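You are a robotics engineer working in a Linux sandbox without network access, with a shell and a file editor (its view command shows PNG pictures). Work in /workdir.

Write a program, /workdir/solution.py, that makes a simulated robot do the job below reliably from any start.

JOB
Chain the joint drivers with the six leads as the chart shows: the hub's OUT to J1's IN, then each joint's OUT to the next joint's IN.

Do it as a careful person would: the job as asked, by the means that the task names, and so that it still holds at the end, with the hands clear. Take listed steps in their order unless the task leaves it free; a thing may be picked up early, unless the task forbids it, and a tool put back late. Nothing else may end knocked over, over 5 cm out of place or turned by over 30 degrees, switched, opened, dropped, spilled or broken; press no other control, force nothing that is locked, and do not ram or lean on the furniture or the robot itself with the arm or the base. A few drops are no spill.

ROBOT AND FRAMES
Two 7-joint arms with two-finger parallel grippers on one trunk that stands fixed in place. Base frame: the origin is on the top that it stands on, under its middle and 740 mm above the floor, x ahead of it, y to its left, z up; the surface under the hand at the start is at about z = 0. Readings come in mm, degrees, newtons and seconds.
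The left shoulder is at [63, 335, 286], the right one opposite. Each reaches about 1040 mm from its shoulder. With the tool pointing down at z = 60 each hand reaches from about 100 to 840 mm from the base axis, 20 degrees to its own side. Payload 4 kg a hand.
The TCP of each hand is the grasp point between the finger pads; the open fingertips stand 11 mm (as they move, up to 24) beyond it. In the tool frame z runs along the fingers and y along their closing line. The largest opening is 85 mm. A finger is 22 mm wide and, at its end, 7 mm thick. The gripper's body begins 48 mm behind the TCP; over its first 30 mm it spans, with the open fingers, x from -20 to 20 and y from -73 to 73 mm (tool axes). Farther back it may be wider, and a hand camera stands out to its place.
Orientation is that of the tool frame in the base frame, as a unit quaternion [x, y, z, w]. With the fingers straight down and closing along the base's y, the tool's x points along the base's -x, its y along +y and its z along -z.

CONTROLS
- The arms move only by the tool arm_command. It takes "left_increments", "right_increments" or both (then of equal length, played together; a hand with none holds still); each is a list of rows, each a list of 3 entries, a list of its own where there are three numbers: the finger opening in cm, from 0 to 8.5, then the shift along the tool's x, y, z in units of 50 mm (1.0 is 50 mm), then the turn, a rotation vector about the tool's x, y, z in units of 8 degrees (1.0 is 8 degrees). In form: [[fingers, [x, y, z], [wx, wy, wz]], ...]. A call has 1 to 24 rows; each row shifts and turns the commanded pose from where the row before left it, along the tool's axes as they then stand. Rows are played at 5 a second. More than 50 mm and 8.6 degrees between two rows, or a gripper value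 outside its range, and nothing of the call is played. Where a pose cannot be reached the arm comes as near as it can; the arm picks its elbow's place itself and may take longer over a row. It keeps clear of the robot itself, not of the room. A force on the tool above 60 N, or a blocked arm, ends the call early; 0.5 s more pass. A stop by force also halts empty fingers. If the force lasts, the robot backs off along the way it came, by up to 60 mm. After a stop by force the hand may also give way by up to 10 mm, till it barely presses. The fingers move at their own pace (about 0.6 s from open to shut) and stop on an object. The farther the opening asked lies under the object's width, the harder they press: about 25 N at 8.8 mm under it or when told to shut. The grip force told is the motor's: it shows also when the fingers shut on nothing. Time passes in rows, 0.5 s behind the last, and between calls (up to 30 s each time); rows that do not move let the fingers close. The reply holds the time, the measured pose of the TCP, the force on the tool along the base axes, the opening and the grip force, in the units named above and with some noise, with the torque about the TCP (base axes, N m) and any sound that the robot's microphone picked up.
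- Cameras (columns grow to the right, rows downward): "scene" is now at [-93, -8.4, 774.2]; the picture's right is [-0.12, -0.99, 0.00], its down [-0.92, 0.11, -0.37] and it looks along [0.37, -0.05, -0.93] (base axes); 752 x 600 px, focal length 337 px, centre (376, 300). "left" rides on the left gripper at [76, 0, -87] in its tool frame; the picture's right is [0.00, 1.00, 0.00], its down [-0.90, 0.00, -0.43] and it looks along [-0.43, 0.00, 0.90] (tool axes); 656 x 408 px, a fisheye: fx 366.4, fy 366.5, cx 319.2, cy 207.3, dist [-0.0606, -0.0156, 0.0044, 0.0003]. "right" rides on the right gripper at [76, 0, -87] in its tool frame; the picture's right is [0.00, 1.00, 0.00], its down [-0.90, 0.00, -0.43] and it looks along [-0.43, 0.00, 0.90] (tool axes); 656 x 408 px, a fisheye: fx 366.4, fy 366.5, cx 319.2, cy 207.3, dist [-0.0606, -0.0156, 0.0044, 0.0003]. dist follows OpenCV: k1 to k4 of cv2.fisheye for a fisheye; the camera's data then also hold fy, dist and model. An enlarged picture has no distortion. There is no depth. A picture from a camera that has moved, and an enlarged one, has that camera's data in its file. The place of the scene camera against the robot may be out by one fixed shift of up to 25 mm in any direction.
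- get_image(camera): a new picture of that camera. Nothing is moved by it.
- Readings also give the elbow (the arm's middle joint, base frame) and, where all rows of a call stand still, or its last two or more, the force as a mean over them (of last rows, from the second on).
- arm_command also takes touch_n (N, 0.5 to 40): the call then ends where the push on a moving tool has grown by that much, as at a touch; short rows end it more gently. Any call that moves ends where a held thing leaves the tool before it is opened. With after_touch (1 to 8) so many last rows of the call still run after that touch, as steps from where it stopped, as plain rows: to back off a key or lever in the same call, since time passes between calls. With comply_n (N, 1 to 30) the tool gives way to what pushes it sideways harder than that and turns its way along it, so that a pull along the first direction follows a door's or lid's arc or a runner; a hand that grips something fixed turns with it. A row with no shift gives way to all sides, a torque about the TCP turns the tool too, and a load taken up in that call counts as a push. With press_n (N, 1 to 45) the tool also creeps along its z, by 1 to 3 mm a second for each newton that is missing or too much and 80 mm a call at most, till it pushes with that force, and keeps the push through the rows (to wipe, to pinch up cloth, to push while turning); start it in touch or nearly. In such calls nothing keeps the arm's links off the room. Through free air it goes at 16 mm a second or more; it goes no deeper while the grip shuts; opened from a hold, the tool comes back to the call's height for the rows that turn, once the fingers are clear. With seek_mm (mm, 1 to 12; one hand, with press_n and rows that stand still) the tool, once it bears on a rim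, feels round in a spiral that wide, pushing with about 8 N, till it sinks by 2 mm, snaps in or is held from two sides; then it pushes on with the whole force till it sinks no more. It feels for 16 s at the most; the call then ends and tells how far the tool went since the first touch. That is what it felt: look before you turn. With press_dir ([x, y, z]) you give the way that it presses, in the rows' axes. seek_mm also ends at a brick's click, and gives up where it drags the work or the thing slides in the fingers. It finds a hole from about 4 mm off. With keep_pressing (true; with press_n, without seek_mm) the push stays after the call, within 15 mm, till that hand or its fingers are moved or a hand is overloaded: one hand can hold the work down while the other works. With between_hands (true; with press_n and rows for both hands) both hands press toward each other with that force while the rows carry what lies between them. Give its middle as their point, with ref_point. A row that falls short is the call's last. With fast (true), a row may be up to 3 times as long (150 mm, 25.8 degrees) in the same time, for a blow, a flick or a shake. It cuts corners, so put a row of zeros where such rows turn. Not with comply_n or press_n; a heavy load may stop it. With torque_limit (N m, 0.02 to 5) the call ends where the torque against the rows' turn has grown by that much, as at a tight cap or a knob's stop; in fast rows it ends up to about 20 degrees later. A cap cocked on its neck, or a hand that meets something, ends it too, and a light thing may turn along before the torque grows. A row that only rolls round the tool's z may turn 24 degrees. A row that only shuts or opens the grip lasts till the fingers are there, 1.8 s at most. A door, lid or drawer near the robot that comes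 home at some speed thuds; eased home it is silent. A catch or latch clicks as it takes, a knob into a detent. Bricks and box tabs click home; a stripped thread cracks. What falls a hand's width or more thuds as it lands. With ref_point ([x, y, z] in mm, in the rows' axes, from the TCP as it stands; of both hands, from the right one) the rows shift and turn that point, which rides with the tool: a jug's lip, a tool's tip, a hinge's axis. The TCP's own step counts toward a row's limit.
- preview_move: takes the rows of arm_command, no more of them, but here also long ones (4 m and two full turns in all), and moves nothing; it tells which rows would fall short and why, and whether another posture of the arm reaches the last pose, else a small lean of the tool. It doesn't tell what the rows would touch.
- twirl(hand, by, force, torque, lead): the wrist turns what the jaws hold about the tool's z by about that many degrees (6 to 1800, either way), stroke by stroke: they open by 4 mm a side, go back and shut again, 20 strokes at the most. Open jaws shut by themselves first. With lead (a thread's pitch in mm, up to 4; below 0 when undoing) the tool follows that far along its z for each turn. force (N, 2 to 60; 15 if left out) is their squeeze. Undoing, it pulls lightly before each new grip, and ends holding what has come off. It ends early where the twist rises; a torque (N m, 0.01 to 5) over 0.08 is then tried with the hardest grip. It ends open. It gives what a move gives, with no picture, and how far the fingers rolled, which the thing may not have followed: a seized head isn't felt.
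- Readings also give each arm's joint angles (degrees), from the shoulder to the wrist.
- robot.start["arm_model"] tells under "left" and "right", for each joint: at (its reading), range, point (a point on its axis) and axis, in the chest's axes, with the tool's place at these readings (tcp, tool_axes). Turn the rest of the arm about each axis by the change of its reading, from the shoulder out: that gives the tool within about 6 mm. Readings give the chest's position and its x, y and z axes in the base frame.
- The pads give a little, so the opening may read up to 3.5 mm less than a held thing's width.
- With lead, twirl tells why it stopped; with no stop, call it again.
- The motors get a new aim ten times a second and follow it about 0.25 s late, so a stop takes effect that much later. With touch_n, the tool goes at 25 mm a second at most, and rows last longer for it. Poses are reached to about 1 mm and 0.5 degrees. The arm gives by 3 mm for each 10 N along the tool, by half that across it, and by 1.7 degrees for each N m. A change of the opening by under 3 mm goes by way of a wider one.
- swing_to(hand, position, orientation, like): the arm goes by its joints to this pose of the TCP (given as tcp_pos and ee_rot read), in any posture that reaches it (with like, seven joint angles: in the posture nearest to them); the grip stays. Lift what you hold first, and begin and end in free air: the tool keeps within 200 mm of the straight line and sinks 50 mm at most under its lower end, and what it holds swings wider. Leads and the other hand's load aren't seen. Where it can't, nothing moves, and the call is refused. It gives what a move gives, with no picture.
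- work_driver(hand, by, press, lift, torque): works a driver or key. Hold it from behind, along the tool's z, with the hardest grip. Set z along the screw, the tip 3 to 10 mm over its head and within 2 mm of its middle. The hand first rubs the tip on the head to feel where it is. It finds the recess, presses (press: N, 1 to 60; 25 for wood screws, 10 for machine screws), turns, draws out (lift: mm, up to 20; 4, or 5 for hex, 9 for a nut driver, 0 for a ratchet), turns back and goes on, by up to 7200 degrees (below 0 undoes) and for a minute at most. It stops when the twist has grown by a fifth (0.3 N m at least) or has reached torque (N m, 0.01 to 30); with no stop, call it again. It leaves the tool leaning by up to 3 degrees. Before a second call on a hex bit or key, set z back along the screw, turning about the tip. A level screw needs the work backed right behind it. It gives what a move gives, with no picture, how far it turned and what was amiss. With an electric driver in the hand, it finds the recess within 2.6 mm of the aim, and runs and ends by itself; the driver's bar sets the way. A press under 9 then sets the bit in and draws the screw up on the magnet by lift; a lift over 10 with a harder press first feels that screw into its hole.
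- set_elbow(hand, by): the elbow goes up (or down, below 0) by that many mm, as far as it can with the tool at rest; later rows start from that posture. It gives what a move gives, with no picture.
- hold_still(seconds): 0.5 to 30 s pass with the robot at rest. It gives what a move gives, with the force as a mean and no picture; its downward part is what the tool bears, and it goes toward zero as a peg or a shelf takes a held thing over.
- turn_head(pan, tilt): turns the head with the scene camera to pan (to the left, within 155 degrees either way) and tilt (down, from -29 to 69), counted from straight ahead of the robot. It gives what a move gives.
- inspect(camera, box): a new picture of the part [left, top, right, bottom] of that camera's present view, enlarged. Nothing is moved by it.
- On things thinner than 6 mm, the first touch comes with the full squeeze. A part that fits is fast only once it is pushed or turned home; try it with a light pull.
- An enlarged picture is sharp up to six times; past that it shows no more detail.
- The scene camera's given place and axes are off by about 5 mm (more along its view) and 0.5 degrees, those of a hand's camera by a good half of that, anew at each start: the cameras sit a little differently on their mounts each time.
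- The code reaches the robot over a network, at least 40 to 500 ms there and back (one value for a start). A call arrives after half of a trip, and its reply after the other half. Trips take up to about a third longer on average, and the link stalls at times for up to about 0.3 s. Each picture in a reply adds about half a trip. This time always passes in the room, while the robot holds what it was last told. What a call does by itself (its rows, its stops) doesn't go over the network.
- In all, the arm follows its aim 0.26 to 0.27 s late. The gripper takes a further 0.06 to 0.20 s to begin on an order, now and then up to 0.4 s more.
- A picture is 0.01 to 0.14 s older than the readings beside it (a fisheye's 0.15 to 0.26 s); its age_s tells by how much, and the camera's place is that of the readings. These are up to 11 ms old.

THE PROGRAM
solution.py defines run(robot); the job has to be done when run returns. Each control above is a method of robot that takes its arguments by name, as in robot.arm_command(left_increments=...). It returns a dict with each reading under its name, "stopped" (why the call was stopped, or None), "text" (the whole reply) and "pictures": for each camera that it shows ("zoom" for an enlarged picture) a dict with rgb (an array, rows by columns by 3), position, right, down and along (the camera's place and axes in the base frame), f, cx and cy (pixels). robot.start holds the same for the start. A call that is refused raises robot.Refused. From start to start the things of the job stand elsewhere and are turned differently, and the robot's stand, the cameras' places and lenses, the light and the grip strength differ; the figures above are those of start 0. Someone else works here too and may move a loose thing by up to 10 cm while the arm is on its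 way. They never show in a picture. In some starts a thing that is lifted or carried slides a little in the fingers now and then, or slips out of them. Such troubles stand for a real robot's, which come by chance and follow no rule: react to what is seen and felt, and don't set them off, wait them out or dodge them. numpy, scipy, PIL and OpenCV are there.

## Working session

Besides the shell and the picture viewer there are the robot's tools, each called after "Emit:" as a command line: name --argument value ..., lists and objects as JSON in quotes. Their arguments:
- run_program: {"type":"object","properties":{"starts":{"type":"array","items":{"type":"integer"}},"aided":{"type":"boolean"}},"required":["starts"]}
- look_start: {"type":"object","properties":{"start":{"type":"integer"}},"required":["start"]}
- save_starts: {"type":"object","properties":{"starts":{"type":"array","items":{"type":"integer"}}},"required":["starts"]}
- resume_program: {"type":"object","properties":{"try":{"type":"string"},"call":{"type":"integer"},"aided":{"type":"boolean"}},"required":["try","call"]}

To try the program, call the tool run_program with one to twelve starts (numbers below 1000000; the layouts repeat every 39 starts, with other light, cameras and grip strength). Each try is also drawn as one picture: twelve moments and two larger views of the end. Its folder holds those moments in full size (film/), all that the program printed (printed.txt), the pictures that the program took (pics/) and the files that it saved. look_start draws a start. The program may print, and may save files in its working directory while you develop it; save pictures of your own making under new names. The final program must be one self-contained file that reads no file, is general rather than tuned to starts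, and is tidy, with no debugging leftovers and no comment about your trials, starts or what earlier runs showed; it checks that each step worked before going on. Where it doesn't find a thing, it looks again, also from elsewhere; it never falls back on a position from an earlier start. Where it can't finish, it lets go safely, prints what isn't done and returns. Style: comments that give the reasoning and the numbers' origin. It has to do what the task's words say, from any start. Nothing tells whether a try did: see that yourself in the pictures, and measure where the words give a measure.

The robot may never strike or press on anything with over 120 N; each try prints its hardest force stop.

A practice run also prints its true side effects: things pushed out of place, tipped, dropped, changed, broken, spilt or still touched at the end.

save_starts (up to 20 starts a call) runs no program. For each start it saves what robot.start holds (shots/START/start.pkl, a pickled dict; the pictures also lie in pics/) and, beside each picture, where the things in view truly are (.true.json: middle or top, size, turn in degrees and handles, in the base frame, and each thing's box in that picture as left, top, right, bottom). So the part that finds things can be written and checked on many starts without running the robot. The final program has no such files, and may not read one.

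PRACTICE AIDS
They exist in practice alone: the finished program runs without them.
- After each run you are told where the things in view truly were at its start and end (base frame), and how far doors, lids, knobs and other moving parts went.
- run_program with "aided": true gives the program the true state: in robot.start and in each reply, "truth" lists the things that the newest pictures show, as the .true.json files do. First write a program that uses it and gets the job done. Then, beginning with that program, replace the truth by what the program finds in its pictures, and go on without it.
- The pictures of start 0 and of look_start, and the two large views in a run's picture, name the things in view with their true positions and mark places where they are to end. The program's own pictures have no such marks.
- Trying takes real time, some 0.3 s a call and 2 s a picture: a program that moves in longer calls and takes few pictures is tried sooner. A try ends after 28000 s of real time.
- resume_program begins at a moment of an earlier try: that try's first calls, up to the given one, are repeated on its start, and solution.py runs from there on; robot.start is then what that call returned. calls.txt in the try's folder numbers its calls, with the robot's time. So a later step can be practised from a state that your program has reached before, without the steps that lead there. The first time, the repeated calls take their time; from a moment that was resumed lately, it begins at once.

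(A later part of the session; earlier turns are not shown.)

```bash
cd /workdir && cat src/p4_job.py
```

```text
# ---------------------------------------------------------------------------- the job

# One way to handle a plug. If it isn't direct, the plug is only brought to where it is handier.
Move = namedtuple("Move", "cost arm plug handle socket grip direct")


class Job:
    # Loose plugs travel with their axis this high: over the seated ones and their cables.
    CARRY_Z = 72.0
    # From this height a whole lead, 370 mm long when it hangs, clears them too.
    FETCH_Z = 410.0
    # A lead that lies this far from its link would drag its other plug through them.
    FAR = 280.0

    def __init__(self, robot):
        self.robot, self.readings = robot, robot.start
        self.arms = [Arm(self, "right"), Arm(self, "left")]
        self.arm = None         # the arm at work; the other one is parked
        self.hands = self.arms  # the arms that may take the present lead from where it lies
        self.row = None
        self.loose = {colour: [] for colour in LEADS}   # the loose plugs as last seen
        self.seated = {}        # socket: colour of the plug that is home in it
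        self.leads = {}         # link: colour of its lead
        self.tried = []         # the moves so far, so that one which changed nothing isn't repeated
        self.laid = []          # likewise the spots on which plugs were laid down
        self.pushes = {}        # socket: the arms and grips that suit it
        self.rolls = 0          # how often a plug was found on its side
        self.sounds = []

    def call(self, control, **arguments):
        self.readings = getattr(self.robot, control)(**arguments)
        self.sounds += [line for line in self.readings["text"].splitlines() if line.startswith("heard")]
        return self.readings

    def heard(self, sound):
        """Whether that sound has come since it was last asked for."""
        count = len(self.sounds)
        self.sounds = [line for line in self.sounds if sound not in line]
        return len(self.sounds) < count

    def enlarge(self, camera, picture, points, margin):
        """An enlarged picture of the part of this one that holds the points."""
        pixels, size = picture.pixel(points), picture.rgb.shape[1::-1]
        low = np.clip(pixels.min(0) - margin, 0, np.subtract(size, 40))
        high = np.clip(pixels.max(0) + margin, low + 40, size)
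        reply = self.robot.inspect(camera=camera, box=[int(v) for v in (*low, *high)])
        return Picture(reply["pictures"]["zoom"], picture.eye - picture.data["position"])

    def use(self, arm):
        """Bring this arm in, after parking the other."""
        if arm is self.arm:
            return
        if self.arm is not None and not self.arm.park():
            raise GaveUp(f"the {self.arm.hand} arm can't get out of the way")
        self.arm = arm
        if not arm.unpark():
            raise GaveUp(f"the {arm.hand} arm can't get to the bench")
        for y in (0, -60, 60):
            if arm.camera_error is None:
                arm.go(Pose((200, y, 240), 0, 0))
                arm.calibrate()

    def look_from(self, pose):
        """A picture from this pose over the bench, or from as near to it as the hand gets."""
        # Each arm works best across the trunk.
        if self.arm is None or pose.point[1] * self.arm.side > 200:
            self.use(self.arms[0] if pose.point[1] > 0 else self.arms[1])
        arm, middle = self.arm, np.array([240, -100 * self.arm.side, pose.point[2] + 20])
        arm.rise(110)
        arm.opening = 85.0
        for share in np.linspace(0, 1, 9):
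            view = shifted(pose, share * (middle - pose.point))
            way = arm.route(view) if arm.may_reach(view, 12) else None
            if way is not None:
                break
        else:
            arm.rise(300)
            arm.unpark()
            way = []
        arm.go(*way, view)
        return arm.picture()

    def look_down(self, x, y, height, pitch=15):
        """A picture with the camera over this point. Leant by 15 degrees it looks nearly straight down."""
        pose = Pose(np.array([max(x, 90), y, height]), 0, pitch)
        return self.look_from(shifted(pose, tool_axes(pose) @ [-76, 0, 87]))

    def look_at_row(self, aside, height=150):
        """Over the boxes' fronts the sockets show in the middle of the picture, clear of the fingers."""
        return self.look_from(Pose(self.row.point(-10, aside, height), self.row.yaw, 0))

    # ------------------------------------------------------------------ finding things

    def read_labels(self):
        """The rough row and the scene picture that it was read from."""
        for head in (None, (0, 62), (-20, 55), (20, 55)):
            if head:
                self.call("turn_head", pan=head[0], tilt=head[1])
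            whole = Picture(self.robot.get_image(camera="scene")["pictures"]["scene"])
            scene = self.enlarge("scene", whole, [(x, y, 0) for x in (0, 400) for y in (-480, 380)], 5)
            rough = read_row(scene) or read_row(whole)
            if rough:
                return rough, scene
        raise GaveUp("the labels of the boxes can't be read")

    def measure_row(self):
        """Measure the free sockets with a hand's camera."""
        self.use(self.arm or self.arms[0])
        sightings = []
        for height in (150, 190):
            for across in (-110, 30, 170):
                picture = self.look_at_row(-across * self.arm.side - self.row.middle[1], height)
                sightings += [item for item in find_sockets(picture, self.row).items() if item[0] not in self.seated]
            row = fit_row(self.row, sightings)
            if row:
                return row
        return None

    def find_things(self):
        self.row, scene = self.read_labels()
        row = self.measure_row()
        if row is None:
            raise GaveUp("the sockets can't be made out")
        # The row also shows how far the scene camera is out, so its picture gives the leads' places.
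        scene.eye, self.row = scene.eye + row.middle - self.row.middle, row
        finder = self.finder(scene, (90, -50), (380, 1000))
        for colour in LEADS:
            self.loose[colour] = finder.find(colour, 1.0)[:2]
            if not self.loose[colour]:
                self.locate(colour)

    def finder(self, picture, middle, size, step=1.0):
        """A PlugFinder for the bench, blind to the boxes, the seated plugs and the robot itself."""
        plan = Plan(picture, (*middle, LYING_Z), size, step)
        plan.hide([self.row.point(x, y, z) for x in (0, 65) for y in (-320, 320) for z in (0, BOX_TOP)])
        for socket in self.seated:
            plan.hide(on_plug(self.row.seated(socket), corners((-30, 0, 9, 9, 7, 7))))
        ring = FOOT_RADIUS * np.array([turn("z", angle)[:, 0] for angle in range(0, 360, 30)])
        for foot in FEET:
            plan.hide(np.vstack([foot + ring, foot + ring + (0, 0, 30)]))
        if picture.eye[2] > BRACKET[1][2] + 30:
            plan.hide([(x, y, z) for x, _, _ in BRACKET for _, y, _ in BRACKET for _, _, z in BRACKET])
        if picture.eye[2] < 600:
            for outline in self.arm.finger_outlines():
                plan.hide(outline)
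        return PlugFinder(plan, wood_tint(picture, self.row))

    def locate(self, colour):
        """A lead's loose plugs and the view that shows them; it looks further till it has them."""
        face, wanted = self.row.middle[0], 2 - list(self.seated.values()).count(colour)
        # A lead that hasn't been seen yet is most likely hidden by the mast.
        expected = np.mean([p.y for p in self.loose[colour]] or 0.0)
        sweep = sorted(range(-300, 301, 150), key=lambda y: abs(y - expected))
        # Upright, the camera sees to the foot of the boxes; leant by 35 degrees it looks back past the mast.
        views = ([(face - 105, expected, 15), (face - 80, expected - 60, 0), (150, expected + 60, 35)]
                 + [(x, y, pitch) for x, pitch in ((face - 105, 15), (150, 35), (face - 80, 0)) for y in sweep])
        best = [], None
        for count, (x, y, pitch) in enumerate(views):
            finder = self.finder(self.look_down(x, y, 320, pitch), (110, y), (380, 600))
            best = max(best, (finder.find(colour)[:wanted], finder), key=lambda found: len(found[0]))
            if len(best[0]) == wanted or best[0] and count >= 2:
                self.loose[colour] = best[0]
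                return best
        raise GaveUp(f"no loose {colour} plug can be found")

    def look_closely(self, plug):
        """The plug seen from straight above, where hanging cables show in their true places, or None."""
        x, y, _ = on_plug(plug, [-25, 0, 0])
        finder = self.finder(self.look_down(x, y, 240), (x - 20, y), (240, 300), 0.7)
        near = [p for p in finder.find(plug.colour, 0.25) if gap(p, plug) < 20]
        return self.clutter(finder, min(near, key=lambda p: gap(p, plug))) if near else None

    def clutter(self, finder, plug):
        # A lead that is plugged in keeps within 70 mm of its two sockets, left and right.
        spans = {colour: self.span(link) + (-70, 70)
                 for link, colour in self.leads.items() if any(socket in self.seated for socket in link)}
        return Clutter(finder, plug, spans)

    def span(self, link):
        return np.sort([self.row.seated(socket).y for socket in link])

    def buried(self, plug, link):
        """Under how many of the links before this one a plug lies; one just beside it counts in part."""
        # A lead that is plugged in reaches about 150 mm out from the boxes.
        near = np.clip((self.row.local(place(plug))[0] + 190) / 40, 0, 1)
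        return near * sum(np.clip(min(plug.y - low, high - plug.y) / 50 + 0.7, 0, 1)
                          for low, high in map(self.span, LINKS[:LINKS.index(link)]))

    def travel(self, link, colour):
        return abs(np.mean([p.y for p in self.loose[colour]]) - self.span(link).mean())

    def choose_lead(self, link):
        """The free lead for this link, such that the leads still to come don't get buried under it.

        That matters more than a short way: a buried lead is hard to grip and ends up woven into the others.
        """
        links = [other for other in LINKS if other not in self.leads]
        colours = [colour for colour in LEADS if colour not in self.leads.values()]

        def cost(other, colour):
            way = self.travel(other, colour) / self.FAR
            buried = np.mean([self.buried(plug, other) for plug in self.loose[colour]])
            # For the last link the bench is free, so a far lead can be lifted out and brought over whole.
            return 0.2 + buried / 2 if way > 1 and other == LINKS[-1] else 2 * way ** 4 + buried

        _, choice = linear_sum_assignment([[cost(other, colour) for colour in colours] for other in links])
        return colours[choice[links.index(link)]]

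    def proud(self, picture, socket, colour):
        """How far the plug in this socket stands out from home, or None if there is none."""
        home = self.row.seated(socket, colour)
        plan = Plan(picture, body_middle(home), (90, 60), 0.5, home.heading)
        return PlugFinder(plan, wood_tint(picture, self.row)).proud(home)

    # ------------------------------------------------------------------ planning a move

    def grips(self, clutter):
        """(cost, handle, grip) for the ways to grip a lying plug."""
        plug, options = clutter.plug, []
        vain = [move for move in self.tried if gap(move.plug, plug) < 10]
        for handle, back in clutter.holds():
            tips = on_plug(handle, [-back, 0, 0])
            # A poor fit means that the plug lies askew or on its twin; then the cable is the safer hold.
            base = 4 + back / 20 if back > REAR else 4 * (back < 8) + 12 * (plug.score < 0.6)
            base += sum(5 * (np.linalg.norm(on_plug(m.handle, [-m.grip.back, 0, 0]) - tips) < 12) for m in vain)
            for pitch, wide in product((0, 10, -10, 15, 22, -20, 30, 40, 50), (True, False)):
                cost = base + clutter.in_the_way(handle, Grip(back, pitch, False, wide))
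                for grip in (Grip(back, pitch, False, wide), Grip(back, pitch, True, wide)):
                    again = sum(2 * (m.grip[1:3] == grip[1:3]) + (m.grip.wide == wide) for m in vain)
                    options.append((cost + grip.awkwardness + again, handle, grip))
        return options

    def approach(self, grip, handle):
        """Poses from above the hanging cables down to the grasp."""
        return [drawn_back(grip.pose(handle), mm) for mm in (60, 30, 0)]

    def gets_at(self, arm, grip, handle, margin=0.0):
        return all(arm.may_reach(pose, margin) and is_clear(pose, self.row, self.seated, grip.opening)
                   for pose in self.approach(grip, handle))

    def carry(self, grip, plug, goal):
        """Poses that lift a held plug, carry it and lower it to the goal."""
        lift = self.CARRY_Z - plug.z
        up = drawn_back(grip.pose(plug), lift) if grip.pitch > 25 else shifted(grip.pose(plug), [0, 0, lift])
        return [up, grip.pose(goal._replace(z=self.CARRY_Z)), grip.pose(goal)]

    def before(self, socket):
        """A plug lined up with the socket, its nose 5 mm short of it."""
        return drawn_out(self.row.seated(socket), 17)

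    def inserts(self, arm, grip, socket):
        """Whether this grip suits the push into the socket; the nose jams if it leans."""
        poses = [grip.pose(self.before(socket)), grip.pose(self.row.seated(socket))]
        return grip.on_body and all(arm.may_reach(pose) and is_clear(pose, self.row) for pose in poses)

    def pairings(self, plugs, link, far):
        """(plug, socket, cost). The lead's left leg goes to the left, so that it doesn't twist into a loop."""
        sockets = sorted((s for s in link if s not in self.seated), key=self.row.aside)
        if len(plugs) < len(sockets):
            sockets = [min(sockets, key=lambda s: abs(self.row.seated(s).y - plugs[0].y))]
        if len(plugs) == 1:
            return [(plugs[0], sockets[0], 0.0)]
        # The legs are compared half way to the bend, since the plugs themselves may lie crossed.
        plugs = sorted(plugs, key=lambda p: drawn_out(p, 85).y)
        # The first plug has to draw away from its twin, or it pushes that one ahead of it and ends up over it.
        spreads = [outward * (self.row.seated(socket).y - twin.y)
                   for twin, socket, outward in zip(plugs[::-1], sockets, (-1, 1))]
        return [(plug, socket, 12.0 * (spread < 0) if far else np.clip(90 - spread, 0, 120) / 2)
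                for plug, socket, spread in zip(plugs, sockets, spreads)]

    def plan(self, choices):
        """The cheapest move that the robot can make, and the way to it, given (clutter, socket, cost)."""
        moves = []
        for clutter, socket, extra in choices:
            for cost, handle, grip in self.grips(clutter):
                for arm in self.hands:
< truncated lines 277-354 >
... spot, goal = (p._replace(x=p.x + dx, y=p.y + dy) for p in (plug, handle))
                if self.gets_at(arm, grip, goal):
                    # Pulled sideways by a long stretch of cable, the plug lags behind.
                    cost = clutter.in_the_way(handle, grip._replace(wide=False), goal) + abs(angle) * grip.back / 2000
                    cost += (clutter.covers(spot, grip.back) / 5 if move.direct
                             else self.handiness(spot, socket) + clutter.crowding(spot))
                    options.append((cost + length / 30, spot, goal._replace(z=LYING_Z + 2)))
        for _, spot, goal in sorted(options)[:6]:
            if arm.allows(grip.pose(goal)):
                arm.go(grip.pose(goal), step=5, touch_n=7)
                return move._replace(plug=spot, handle=goal)
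        return move

    def let_go(self):
        """Open just wide enough to clear the plug and draw back, feeling for a cable on a finger."""
        arm = self.arm
        arm.fingers(max(arm.opening, OPENING))
        goal = drawn_back(arm.pose, 60)
        for _ in range(3):
            if arm.go(goal, step=5, touch_n=5):
                return
            # Giving way to its pull slackens the cable, so that it drops off the opened fingers.
            pull = arm.reading("contact_force") * (1, 1, 0)
            give = 12 * pull / max(np.linalg.norm(pull), 1.0)
            arm.opening = 45.0
            arm.go(shifted(arm.pose, give), step=4, touch_n=7)
            goal = shifted(goal, give)
        arm.go(goal, step=5)

    def insert(self, grip, socket):
        """Push the held plug, which stands before the socket, home. True if it snapped in."""
        arm, before = self.arm, self.before(socket)
        self.heard("snap")
        # A cable that runs over another lead lifts its plug's tail, so a nose that points down is allowed for
        # first. The tip of such a nose lay 2 mm low, on the bench; that of one which lay on something was high.
        for tilt, rise, seek in ((0, 0, None), (0, 2, 4), (9, 0, 8), (-9, -5, 5)):
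            pose = pivoted(grip.pose(before), before, "y", -tilt)
            pose = shifted(pose if not tilt or arm.allows(pose) else grip.pose(before), [0, 0, rise])
            arm.go(pose, step=4)
            # The nose rubs with about 11 N and latches below 20 N.
            arm.press(self.row.ahead, 22, 2.4, **({"seek_mm": seek} if seek else {}))
            # The nose meets the box after 5 mm.
            entered = (arm.point - pose.point) @ self.row.ahead > 9
            if self.heard("snap") or entered and self.ease_in(socket):
                return True
            arm.go(pose, step=4)
            if entered:
                break
        return False

    def ease_in(self, socket):
        """Free a nose that has wedged part way in, as one does that is over 5 degrees askew. True if it snaps."""
        arm, mouth = self.arm, drawn_out(self.row.seated(socket), NOSE[1])
        # Rocked the one way, the plug lines up; rocked the other way, the socket turns it in the pads.
        for angle in (-11, 11):
            rocked = (pivoted(arm.pose, mouth, "y", share * angle) for share in (1, 0.5))
            pose = next(filter(arm.allows, rocked), None)
            if pose is not None:
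                arm.press(self.row.ahead, 24, 0.8, [pose, arm.pose])
                if self.heard("snap"):
                    return True
        # At this force it creeps in the pads, which leaves it free to line up.
        arm.press(self.row.ahead, 38, 1.6)
        return self.heard("snap")

    def put_down(self, move, clutter, twin, roll=0):
        """Lay the held plug on a free spot from which one grip takes it on to the socket.

        The twin is the lead's other plug. With a roll, the plug is turned about its length on the way.
        """
        _, arm, plug, handle, socket, grip, _ = move
        link = next(link for link in LINKS if socket in link)
        side = np.sign(self.row.seated(socket).y - self.span(link).mean())

        def cost(spot):
            # Crossing its twin would twist the lead, and crossing other leads may wind it round them.
            crossed = max(0.0, 40 - side * (spot.y - twin.y)) / 5 + clutter.crossed(spot) / 30
            again = sum(5 * (gap(spot, other) < 25) for other in self.laid if other.colour == plug.colour)
            return self.handiness(spot, socket) + clutter.crowding(spot) + crossed + again + gap(spot, plug) / 60

        # The cable between the boots is about 300 mm long.
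        spots = [spot for spot in self.spots(plug.colour, twin if twin.z > 20 else None)
                 if max(gap(spot, plug), gap(spot, twin)) < 220 and self.gets_at(arm, grip, spot)]
        for spot in sorted(spots, key=cost)[:25] + [handle]:
            # A rolled hand's lower finger hangs 10 mm under the plug.
            low = spot._replace(z=LYING_Z + (11 if roll else 1))
            *across, _ = self.carry(grip, handle, low)
            down = [pivoted(grip.pose(p), p, "x", roll) for p in (low._replace(z=self.CARRY_Z), low)]
            if arm.allows(*across, *down) and is_clear(down[-1], self.row, self.seated):
                # Fingers that stand too wide may hold another lead's cable as well.
                arm.go(*across, down[0], **({"step": 5, "touch_n": 7} if roll else {"step": 20}))
                arm.go(down[1], step=5, touch_n=5)
                self.loose[plug.colour] = [spot]
                self.laid.append(spot)
                return

    def fetch(self, move, link):
        """Lift a whole lead by the held plug, carry it over the others and let it down by its link.

        If the move is direct, the plug itself stays in the air, and the move from there on is returned.
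        """
        _, arm, plug, handle, socket, grip, direct = move
        other, self.hands = link[socket == link[0]], self.arms
        # Let down slowly, a lead takes its U again, with the plugs 46 mm apart.
        aside = 46 * np.sign(self.row.aside(other) - self.row.aside(socket))

        def cost(spot):
            total = 0.0
            for end, goal in [(spot._replace(y=spot.y + aside), other)] + [(spot, socket)] * (not direct):
                ahead, left, _ = self.row.local(place(end))
                # Fingers need 50 mm beside a seated plug, and other leads' loops begin 100 mm from the boxes.
                # Beyond the row's ends there may be no bench.
                total += (sum(max(0.0, 50 - abs(left - self.row.aside(s))) for s in self.seated)
                          + max(0.0, -55 - ahead) / 4 + max(0.0, abs(left) - 330)
                          + self.handiness(end, goal) + gap(end, self.before(goal)) / 60)
            return total

        spots = [spot for spot in self.spots(plug.colour) if gap(spot, self.before(socket)) < 200]
        top = plug._replace(x=200, y=np.clip(plug.y, -170, 170), z=self.FETCH_Z, heading=0)
        lift = [self.carry(grip, handle, top)[0], grip.pose(top)]
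        for spot in sorted(spots, key=cost)[:30]:
            # The hanging plug meets the bench first, and must not swing onto the boxes.
            over = [grip.pose(drawn_out(spot, 25)._replace(z=z)) for z in (self.FETCH_Z, 250)]
            low = self.before(socket)._replace(y=spot.y, z=self.CARRY_Z)
            # A plug that is only let go may as well hang its nose, if the arm has to lean more than it did.
            leans = [grip._replace(pitch=grip.pitch + more) for more in (0, 10, 20, 30)]
            endings = [[grip.pose(low)]] if direct else [
                [lean.pose(spot._replace(z=z)) for z in (self.CARRY_Z, LYING_Z + 1)]
                for lean in leans if self.gets_at(arm, lean, spot)]
            for down in endings:
                if not arm.allows(*lift, *over, *down):
                    continue
                if not arm.go(*lift, step=5, touch_n=7):
                    arm.go(lift[0], grip.pose(handle._replace(z=LYING_Z + 3)), step=5, touch_n=7)
                    return None
                self.loose[plug.colour] = [spot, spot._replace(y=spot.y + aside)]
                arm.go(over[0], step=12)
                arm.play(arm.still(10))
                arm.go(over[1], down[0], step=12)
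                if direct:
                    return move._replace(plug=low._replace(colour=plug.colour), handle=low)
                arm.go(down[1], step=5, touch_n=5)
                return None
        return None

    def plug_in(self, link):
        """One attempt to get one more end of this link's lead into its socket."""
        colour = self.leads[link]
        plugs, survey = self.locate(colour)
        far = self.travel(link, colour) > self.FAR and not any(socket in self.seated for socket in link)
        # Only the arm on the link's own side reaches high enough over it to let a whole lead down.
        self.hands = [arm for arm in self.arms if not far or arm.side * self.span(link).mean() > 0]
        planned, _ = self.plan([(self.clutter(survey, plug), socket, cost)
                                for plug, socket, cost in self.pairings(plugs, link, far)])
        around = self.clutter(survey, planned.plug)
        clutter = self.look_closely(planned.plug)
        if clutter is None:
            if not any(gap(move.plug, planned.plug) < 5 for move in self.tried):
                self.tried.append(planned)
                return
            # It hasn't been moved, as two surveys agree; the close view just doesn't show it.
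            clutter = around
        move, way = self.plan([(clutter, planned.socket, 0.0)])
        self.tried.append(move)
        twins = [plug for plug in plugs if plug is not planned.plug]
        twin = (twins + [self.row.seated(s) for s in link if s != move.socket])[0]
        move = self.pick(move, way)
        seated = move is not None and self.deliver(move, link, far, twin, clutter, around)
        self.let_go()
        if seated:
            self.seated[move.socket] = colour
            self.check([move.socket])

    def deliver(self, move, link, far, twin, clutter, around):
        """Take the plug that has just been gripped to its socket, or else to a handier place. True if it is in."""
        arm, grip, colour = move.arm, move.grip, move.plug.colour
        upright = not grip.on_body or 13.9 < arm.width < 16.5
        direct = move.direct and upright
        # A far lead that is merely dropped by its link lies in a heap, so a few moves are spent on getting a grip
        # that goes right on into the socket.
        rather_wait = (far and not direct and self.pushing_grips(move.socket)
                       and sum(other.plug.colour == colour for other in self.tried) <= 3)
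        # A cable that lies over the plug would ride along, and a plug on a long stretch of cable would dangle.
        if clutter.covers(move.plug, grip.back) > 15 or grip.back > 50:
            move = self.slide_out(move, clutter)
            self.loose[colour] = [move.plug]
            if not grip.on_body or rather_wait:
                return False
        if far and not rather_wait:
            move = self.fetch(move._replace(direct=direct), link)
            if move is None:
                return False
        elif not upright:
            # A lead whose bend stands on edge holds its plugs on their sides. It topples one way or the other.
            self.rolls += 1
            self.put_down(move, around, twin, roll=45 * (-1) ** self.rolls)
            return False
        elif not move.direct:
            self.put_down(move, around, twin)
            return False
        if self.take_to_socket(move):
            return True
        if arm.width > 1.0:
            here = self.before(move.socket)._replace(colour=colour)
            self.put_down(move._replace(plug=here, handle=here), around, self.loose[colour][-1] if far else twin)
        return False

    def take_to_socket(self, move):
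        """Carry the held plug to its socket and push it home. True if it snapped in."""
        arm, grip, before = move.arm, move.grip, self.before(move.socket)
        *across, _ = self.carry(grip, move.handle, before)
        return (arm.go(*across, step=20) and arm.go(grip.pose(before), step=5, touch_n=7)
                and arm.width > 10 and self.insert(grip, move.socket))

    def push_home(self, socket, out):
        """Grip a plug that stands out of its socket by so many mm and press it in."""
        plug = drawn_out(self.row.seated(socket), out)
        for arm in sorted(self.arms, key=lambda a: a is not self.arm):
            for grip in PUSHING_GRIPS:
                if self.inserts(arm, grip, socket):
                    self.use(arm)
                    arm.opening = OPENING
                    if arm.allows(*self.approach(grip, plug)):
                        arm.go(self.approach(grip, plug)[0])
                        arm.go(grip.pose(plug), step=5, touch_n=6)
                        arm.fingers(0.0)
                        arm.press(self.row.ahead, 22, 2.0)
                        return self.let_go()
        return None

    def check(self, sockets):
        """Look at these seated plugs; press in one that stands out and strike off one that is gone."""
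        picture, middle = None, np.inf
        for socket in sorted(sockets, key=self.row.aside):
            aside, colour = self.row.aside(socket), self.seated[socket]
            if abs(aside - middle) > 60:
                middle = aside + (50 if len(sockets) > 1 else 0)
                picture = self.look_at_row(middle)
            out = self.proud(picture, socket, colour)
            if out is None or out > 3:
                out = self.proud(self.look_at_row(aside, 130), socket, colour)
            if out is None:
                del self.seated[socket]
            elif out > 3:
                self.push_home(socket, out)

    def open_links(self):
        return [link for link in LINKS if not all(socket in self.seated for socket in link)]

    def work(self):
        for arm in self.arms[::-1]:
            arm.park()
        self.find_things()
        attempts = dict.fromkeys(LINKS, 0)
        while self.open_links():
            link = self.open_links()[0]
            if link not in self.leads:
                self.leads[link] = self.choose_lead(link)
            attempts[link] += 1
            if attempts[link] > 24:
                raise GaveUp(f"the {self.leads[link]} lead won't go in")
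            self.plug_in(link)
            # A plug that is pulled out pops.
            if self.heard("pop") or not self.open_links():
                self.check(list(self.seated))


def run(robot):
    job = Job(robot)
    try:
        job.work()
    except (GaveUp, robot.Refused) as reason:
        print("Stopped:", reason)
    if job.arm is not None:
        job.let_go()
        job.arm.park()
    missing = [" ".join(socket) for link in LINKS for socket in link if socket not in job.seated]
    print("Not plugged: " + ", ".join(missing) if missing else "The chain is complete.")
```

```bash
cd /workdir && sed -n 268,360p src/p4_job.py; cat src/dev.py; cat build.sh; cat ed.py
```

```text
        return [(plug, socket, 12.0 * (spread < 0) if far else np.clip(90 - spread, 0, 120) / 2)
                for plug, socket, spread in zip(plugs, sockets, spreads)]

    def plan(self, choices):
        """The cheapest move that the robot can make, and the way to it, given (clutter, socket, cost)."""
        moves = []
        for clutter, socket, extra in choices:
            for cost, handle, grip in self.grips(clutter):
                for arm in self.hands:
                    moves.append(Move(cost + extra + 8, arm, clutter.plug, handle, socket, grip, False))
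                    if grip.on_body:
                        moves.append(Move(cost + extra, arm, clutter.plug, handle, socket, grip, True))
        while moves:
            move = min(moves, key=lambda m: m.cost + 2.5 * (m.arm is not self.arm))
            moves.remove(move)
            _, arm, plug, handle, socket, grip, direct = move
            if not self.gets_at(arm, grip, handle) or direct and not self.inserts(arm, grip, socket):
                continue
            self.use(arm)
            path = self.approach(grip, handle)
            if direct:
                path += self.carry(grip, plug, self.before(socket)) + [grip.pose(self.row.seated(socket))]
            way = arm.route(*path)
            if way is not None:
                return move, way
            # Grips that differ only by a few mm along the plug stand or fall together.
            moves = [m for m in moves if (m.arm, m.handle, m.grip[1:3], m.direct) != (arm, handle, grip[1:3], direct)]
        raise GaveUp(f"no hand gets at the {choices[0][0].plug.colour} plug")

    def pushing_grips(self, socket):
        """(arm, grip) for the ways to push the present lead into the socket, the easiest first."""
        if socket not in self.pushes:
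            self.pushes[socket] = [(arm, grip) for grip in PUSHING_GRIPS for arm in self.arms
                                   if self.inserts(arm, grip, socket)]
        return [(arm, grip) for arm, grip in self.pushes[socket] if arm in self.hands]

    def handiness(self, spot, socket):
        """The cost of taking a plug from this spot to the socket."""
        # The margin allows for the plug springing back a little when it is let go.
        return next((grip.awkwardness for arm, grip in self.pushing_grips(socket)
                     if self.gets_at(arm, grip, spot, 12)), 25)

    def spots(self, colour, anchor=None):
        """Places for a plug in front of the row. If its twin is plugged in, the cable turns it away from that."""
        points = [self.row.point(ahead, left, LYING_Z) for ahead in range(-35, -136, -20) for left in range(-320, 321, 16)]
        return [Plug(colour, x, y, z, self.row.yaw + (np.clip((y - anchor.y) / 4, -40, 40) if anchor else 0), 0.0)
                for x, y, z in points]

    # ------------------------------------------------------------------ handling a plug

    def pick(self, move, way):
        """Close the fingers on the plug or its cable. Returns the move as it then stands, or None if they miss."""
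        arm, grip = move.arm, move.grip
        above, _, grasp = self.approach(grip, move.handle)
        arm.opening = grip.opening
        if not arm.go(*way, above):
            return None
        # A plug that has been laid down may lie on another one and hide it; fingers low down would take both.
        laid = any(spot.colour == move.plug.colour for spot in self.laid)
        if laid and grip.on_body and arm.go(shifted(grasp, [0, 0, 15]), step=5, touch_n=6):
            arm.fingers(9.0)
            if arm.width > 12:
                arm.fingers(0.0)
                return move._replace(direct=False)
            arm.fingers(grip.opening)
        if not arm.go(grasp, step=5, touch_n=6):
            if 5 < arm.point[2] - grasp.point[2] < 10 and not grip.on_cable:
                # A fingertip stands on a plug. Feeling round for the gap shifts that plug, and maybe this one.
                arm.press(DOWN[:, 2], 6, 1.0, seek_mm=5)
                arm.go(grasp, step=5, touch_n=6)
                move = move._replace(direct=False)
            high = arm.point[2] - grasp.point[2]
            if high > (3 if grip.on_cable else 5):
                return None
            move = move._replace(grip=grip._replace(high=high), direct=move.direct and high < 3.5)
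        arm.fingers(0.0)
        # The body measures 13 by 15 mm and 19.6 across its corners. One cable reads 3 mm, two read over 6.
        return move if (1.0 < arm.width < 4.8 if grip.on_cable else 8.0 < arm.width < 20.5) else None

    def slide_out(self, move, clutter):
        """Slide the held plug over the bench, out from under other leads. Returns the move from there on."""
        _, arm, plug, handle, socket, grip, _ = move
        options = []
        for angle in range(-100, 101, 25):
            for length in (20, 35, 50, 70):
                dx, dy, _ = -length * turn("z", handle.heading + angle)[:, 0]
                spot, goal = (p._replace(x=p.x + dx, y=p.y + dy) for p in (plug, handle))
                if self.gets_at(arm, grip, goal):
                    # Pulled sideways by a long stretch of cable, the plug lags behind.
                    cost = clutter.in_the_way(handle, grip._replace(wide=False), goal) + abs(angle) * grip.back / 2000
                    cost += (clutter.covers(spot, grip.back) / 5 if move.direct
                             else self.handiness(spot, socket) + clutter.crowding(spot))
                    options.append((cost + length / 30, spot, goal._replace(z=LYING_Z + 2)))


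# ======================= DEV ONLY =======================
import pickle, time, traceback, builtins
np.set_printoptions(precision=1, suppress=True, linewidth=250)
_LOG = open('dev.log', 'w')
def _log(*a):
    builtins.print(*a, file=_LOG, flush=True)
def print(*a):
    _log('PRINT', *a); builtins.print(*a)
def _f(v):
    if isinstance(v, Plug): return f'{(v.colour or "-")[:3]}({v.x:.1f},{v.y:.1f},{v.z:.0f},h{v.heading:.1f},s{v.score:.2f})'
    if isinstance(v, Pose): return f'P({v.point[0]:.1f},{v.point[1]:.1f},{v.point[2]:.1f},y{v.yaw:.0f},p{v.pitch:.0f})'
    if isinstance(v, Move): return f'M({v.cost:.1f} {v.arm.hand} {_f(v.plug)} {v.socket} {_f(v.grip)} {v.direct})'
    if isinstance(v, Clutter): return 'C:' + _f(v.plug)
    if isinstance(v, Grip): return 'G'+str(tuple(v[:4]))+(f'+{v.high:.1f}' if v.high else '')
    if isinstance(v, Arm): return v.hand
    if isinstance(v, (PlugFinder, Picture, Job)): return '_'
    if isinstance(v, Row): return f'Row({v.middle},{v.yaw:.2f})'
    if isinstance(v, (list, tuple)): return '[' + ' '.join(map(_f, v)) + ']'
    if isinstance(v, (float, np.floating)): return f'{v:.1f}'
    return str(v)
class _Robot:
    def __init__(s, r):
        s._r = r; s.start = r.start; s.Refused = r.Refused; s.n = 0; s.t = 0; s.stops = []; s.pops = 0; s.cut = False
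    def __getattr__(s, name):
        fn = getattr(s._r, name)
        def call(**kw):
            s.n += 1
            if s.t > DEV_LIMIT and not s.cut:
                s.cut = True; raise GaveUp('dev time limit')
            try: r = fn(**kw)
            except s.Refused as e:
                _log(f'   #{s.n} {name} REFUSED {e}'); raise
            h = kw.get('hand') or ('left' if 'left_increments' in kw else 'right')
            if 't' in r and h + '_tcp_pos' in r:
                s.t = r['t']
                extra = [l for l in r['text'].split('\n') if not l.startswith(('t:', 'left', 'right', 'chest', 'head'))]
                s.pops += 'pop' in r['text']
                _log(f'   #{s.n} t{r["t"]:.0f} {name[:5]} {h[0]}', {k: v for k, v in kw.items() if k in ('touch_n', 'press_n', 'seek_mm')} or '', np.array(r[h + '_tcp_pos']), 'F', np.array(r[h + '_contact_force']), 'w', r[h + '_grip_width'], 'q', np.round(r[h + '_joint angles']).astype(int), r['stopped'] or '', ' / '.join(extra)[:200])
            elif name == 'preview_move':
                _log(f'   #{s.n} preview {h[0]}', r['text'][:200].replace('\n', ' / '))
            else:
                _log(f'   #{s.n} {name} {kw}')
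            return r
        return call
_count = {}
def _trace(cls, name):
    fn = getattr(cls, name)
    def w(*a, **k):
        _log('>', name, *map(_f, a[1:]), k or '')
        r = fn(*a, **k)
        _log('<', name, _f(r))
        _count[name] = _count.get(name, 0) + 1
        return r
    setattr(cls, name, w)
for _n in DEV_TRACE:
    if hasattr(Job, _n): _trace(Job, _n)
_run = run
_init = Job.__init__
def _keep(self, robot):
    global _job
    _job = self; _init(self, robot)
Job.__init__ = _keep
def run(robot):
    r = _Robot(robot)
    try:
        _run(r)
    except Exception:
        _log(traceback.format_exc()); builtins.print(traceback.format_exc()[-600:])
    try:
        _log('ROW', _f(_job.row), [a.camera_error for a in _job.arms])
        z = robot.inspect(camera='scene', box=[200, 190, 560, 450])['pictures']['zoom']['rgb']
        cv2.imwrite('end.png', np.asarray(z)[:, :, ::-1])
    except Exception:
        _log(traceback.format_exc())
    builtins.print('seated', len(_job.seated), 'pops', r.pops, 't', int(r.t), *[f'{k}:{v}' for k, v in _count.items() if k in ('plug_in', 'insert', 'put_down', 'slide_out', 'push_home', 'fetch')], 'tried', len(_job.tried))
#!/bin/bash
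cd /workdir
cat src/p1_head.py src/p2_see.py src/p3_arm.py src/p4_job.py > main.py
if [ "$1" = final ]; then cp main.py solution.py; else
(cat main.py; echo; echo "DEV_TRACE='plug_in locate plan pick insert put_down proud push_home measure_row slide_out look_closely fetch ease_in'.split(); DEV_LIMIT=${LIMIT:-850}"; cat src/dev.py; [ -n "$1" ] && cat $1) > solution.py; fi
python3 -c "compile(open('solution.py').read(),'s','exec')"
A='src/p3_arm.py'; J='src/p4_job.py'; S='src/p2_see.py'; H='src/p1_head.py'; D='src/dev.py'
def sub(path, old, new):
    s=open(path).read()
    assert s.count(old)==1, (path, s.count(old), old[:60])
    open(path,'w').write(s.replace(old,new))
def method(path, name, new):
    """replace a whole method/function by name"""
    import re
    s=open(path).read()
    m=re.search(r'^( *)def '+name+r'\(.*?(?=^\s*\n(?:\1| {0,4})(?:def |class |@|# -)|\Z)', s, re.S|re.M)
    assert m, name
    open(path,'w').write(s[:m.start()]+new.strip('\n')+'\n'+s[m.end():])
```

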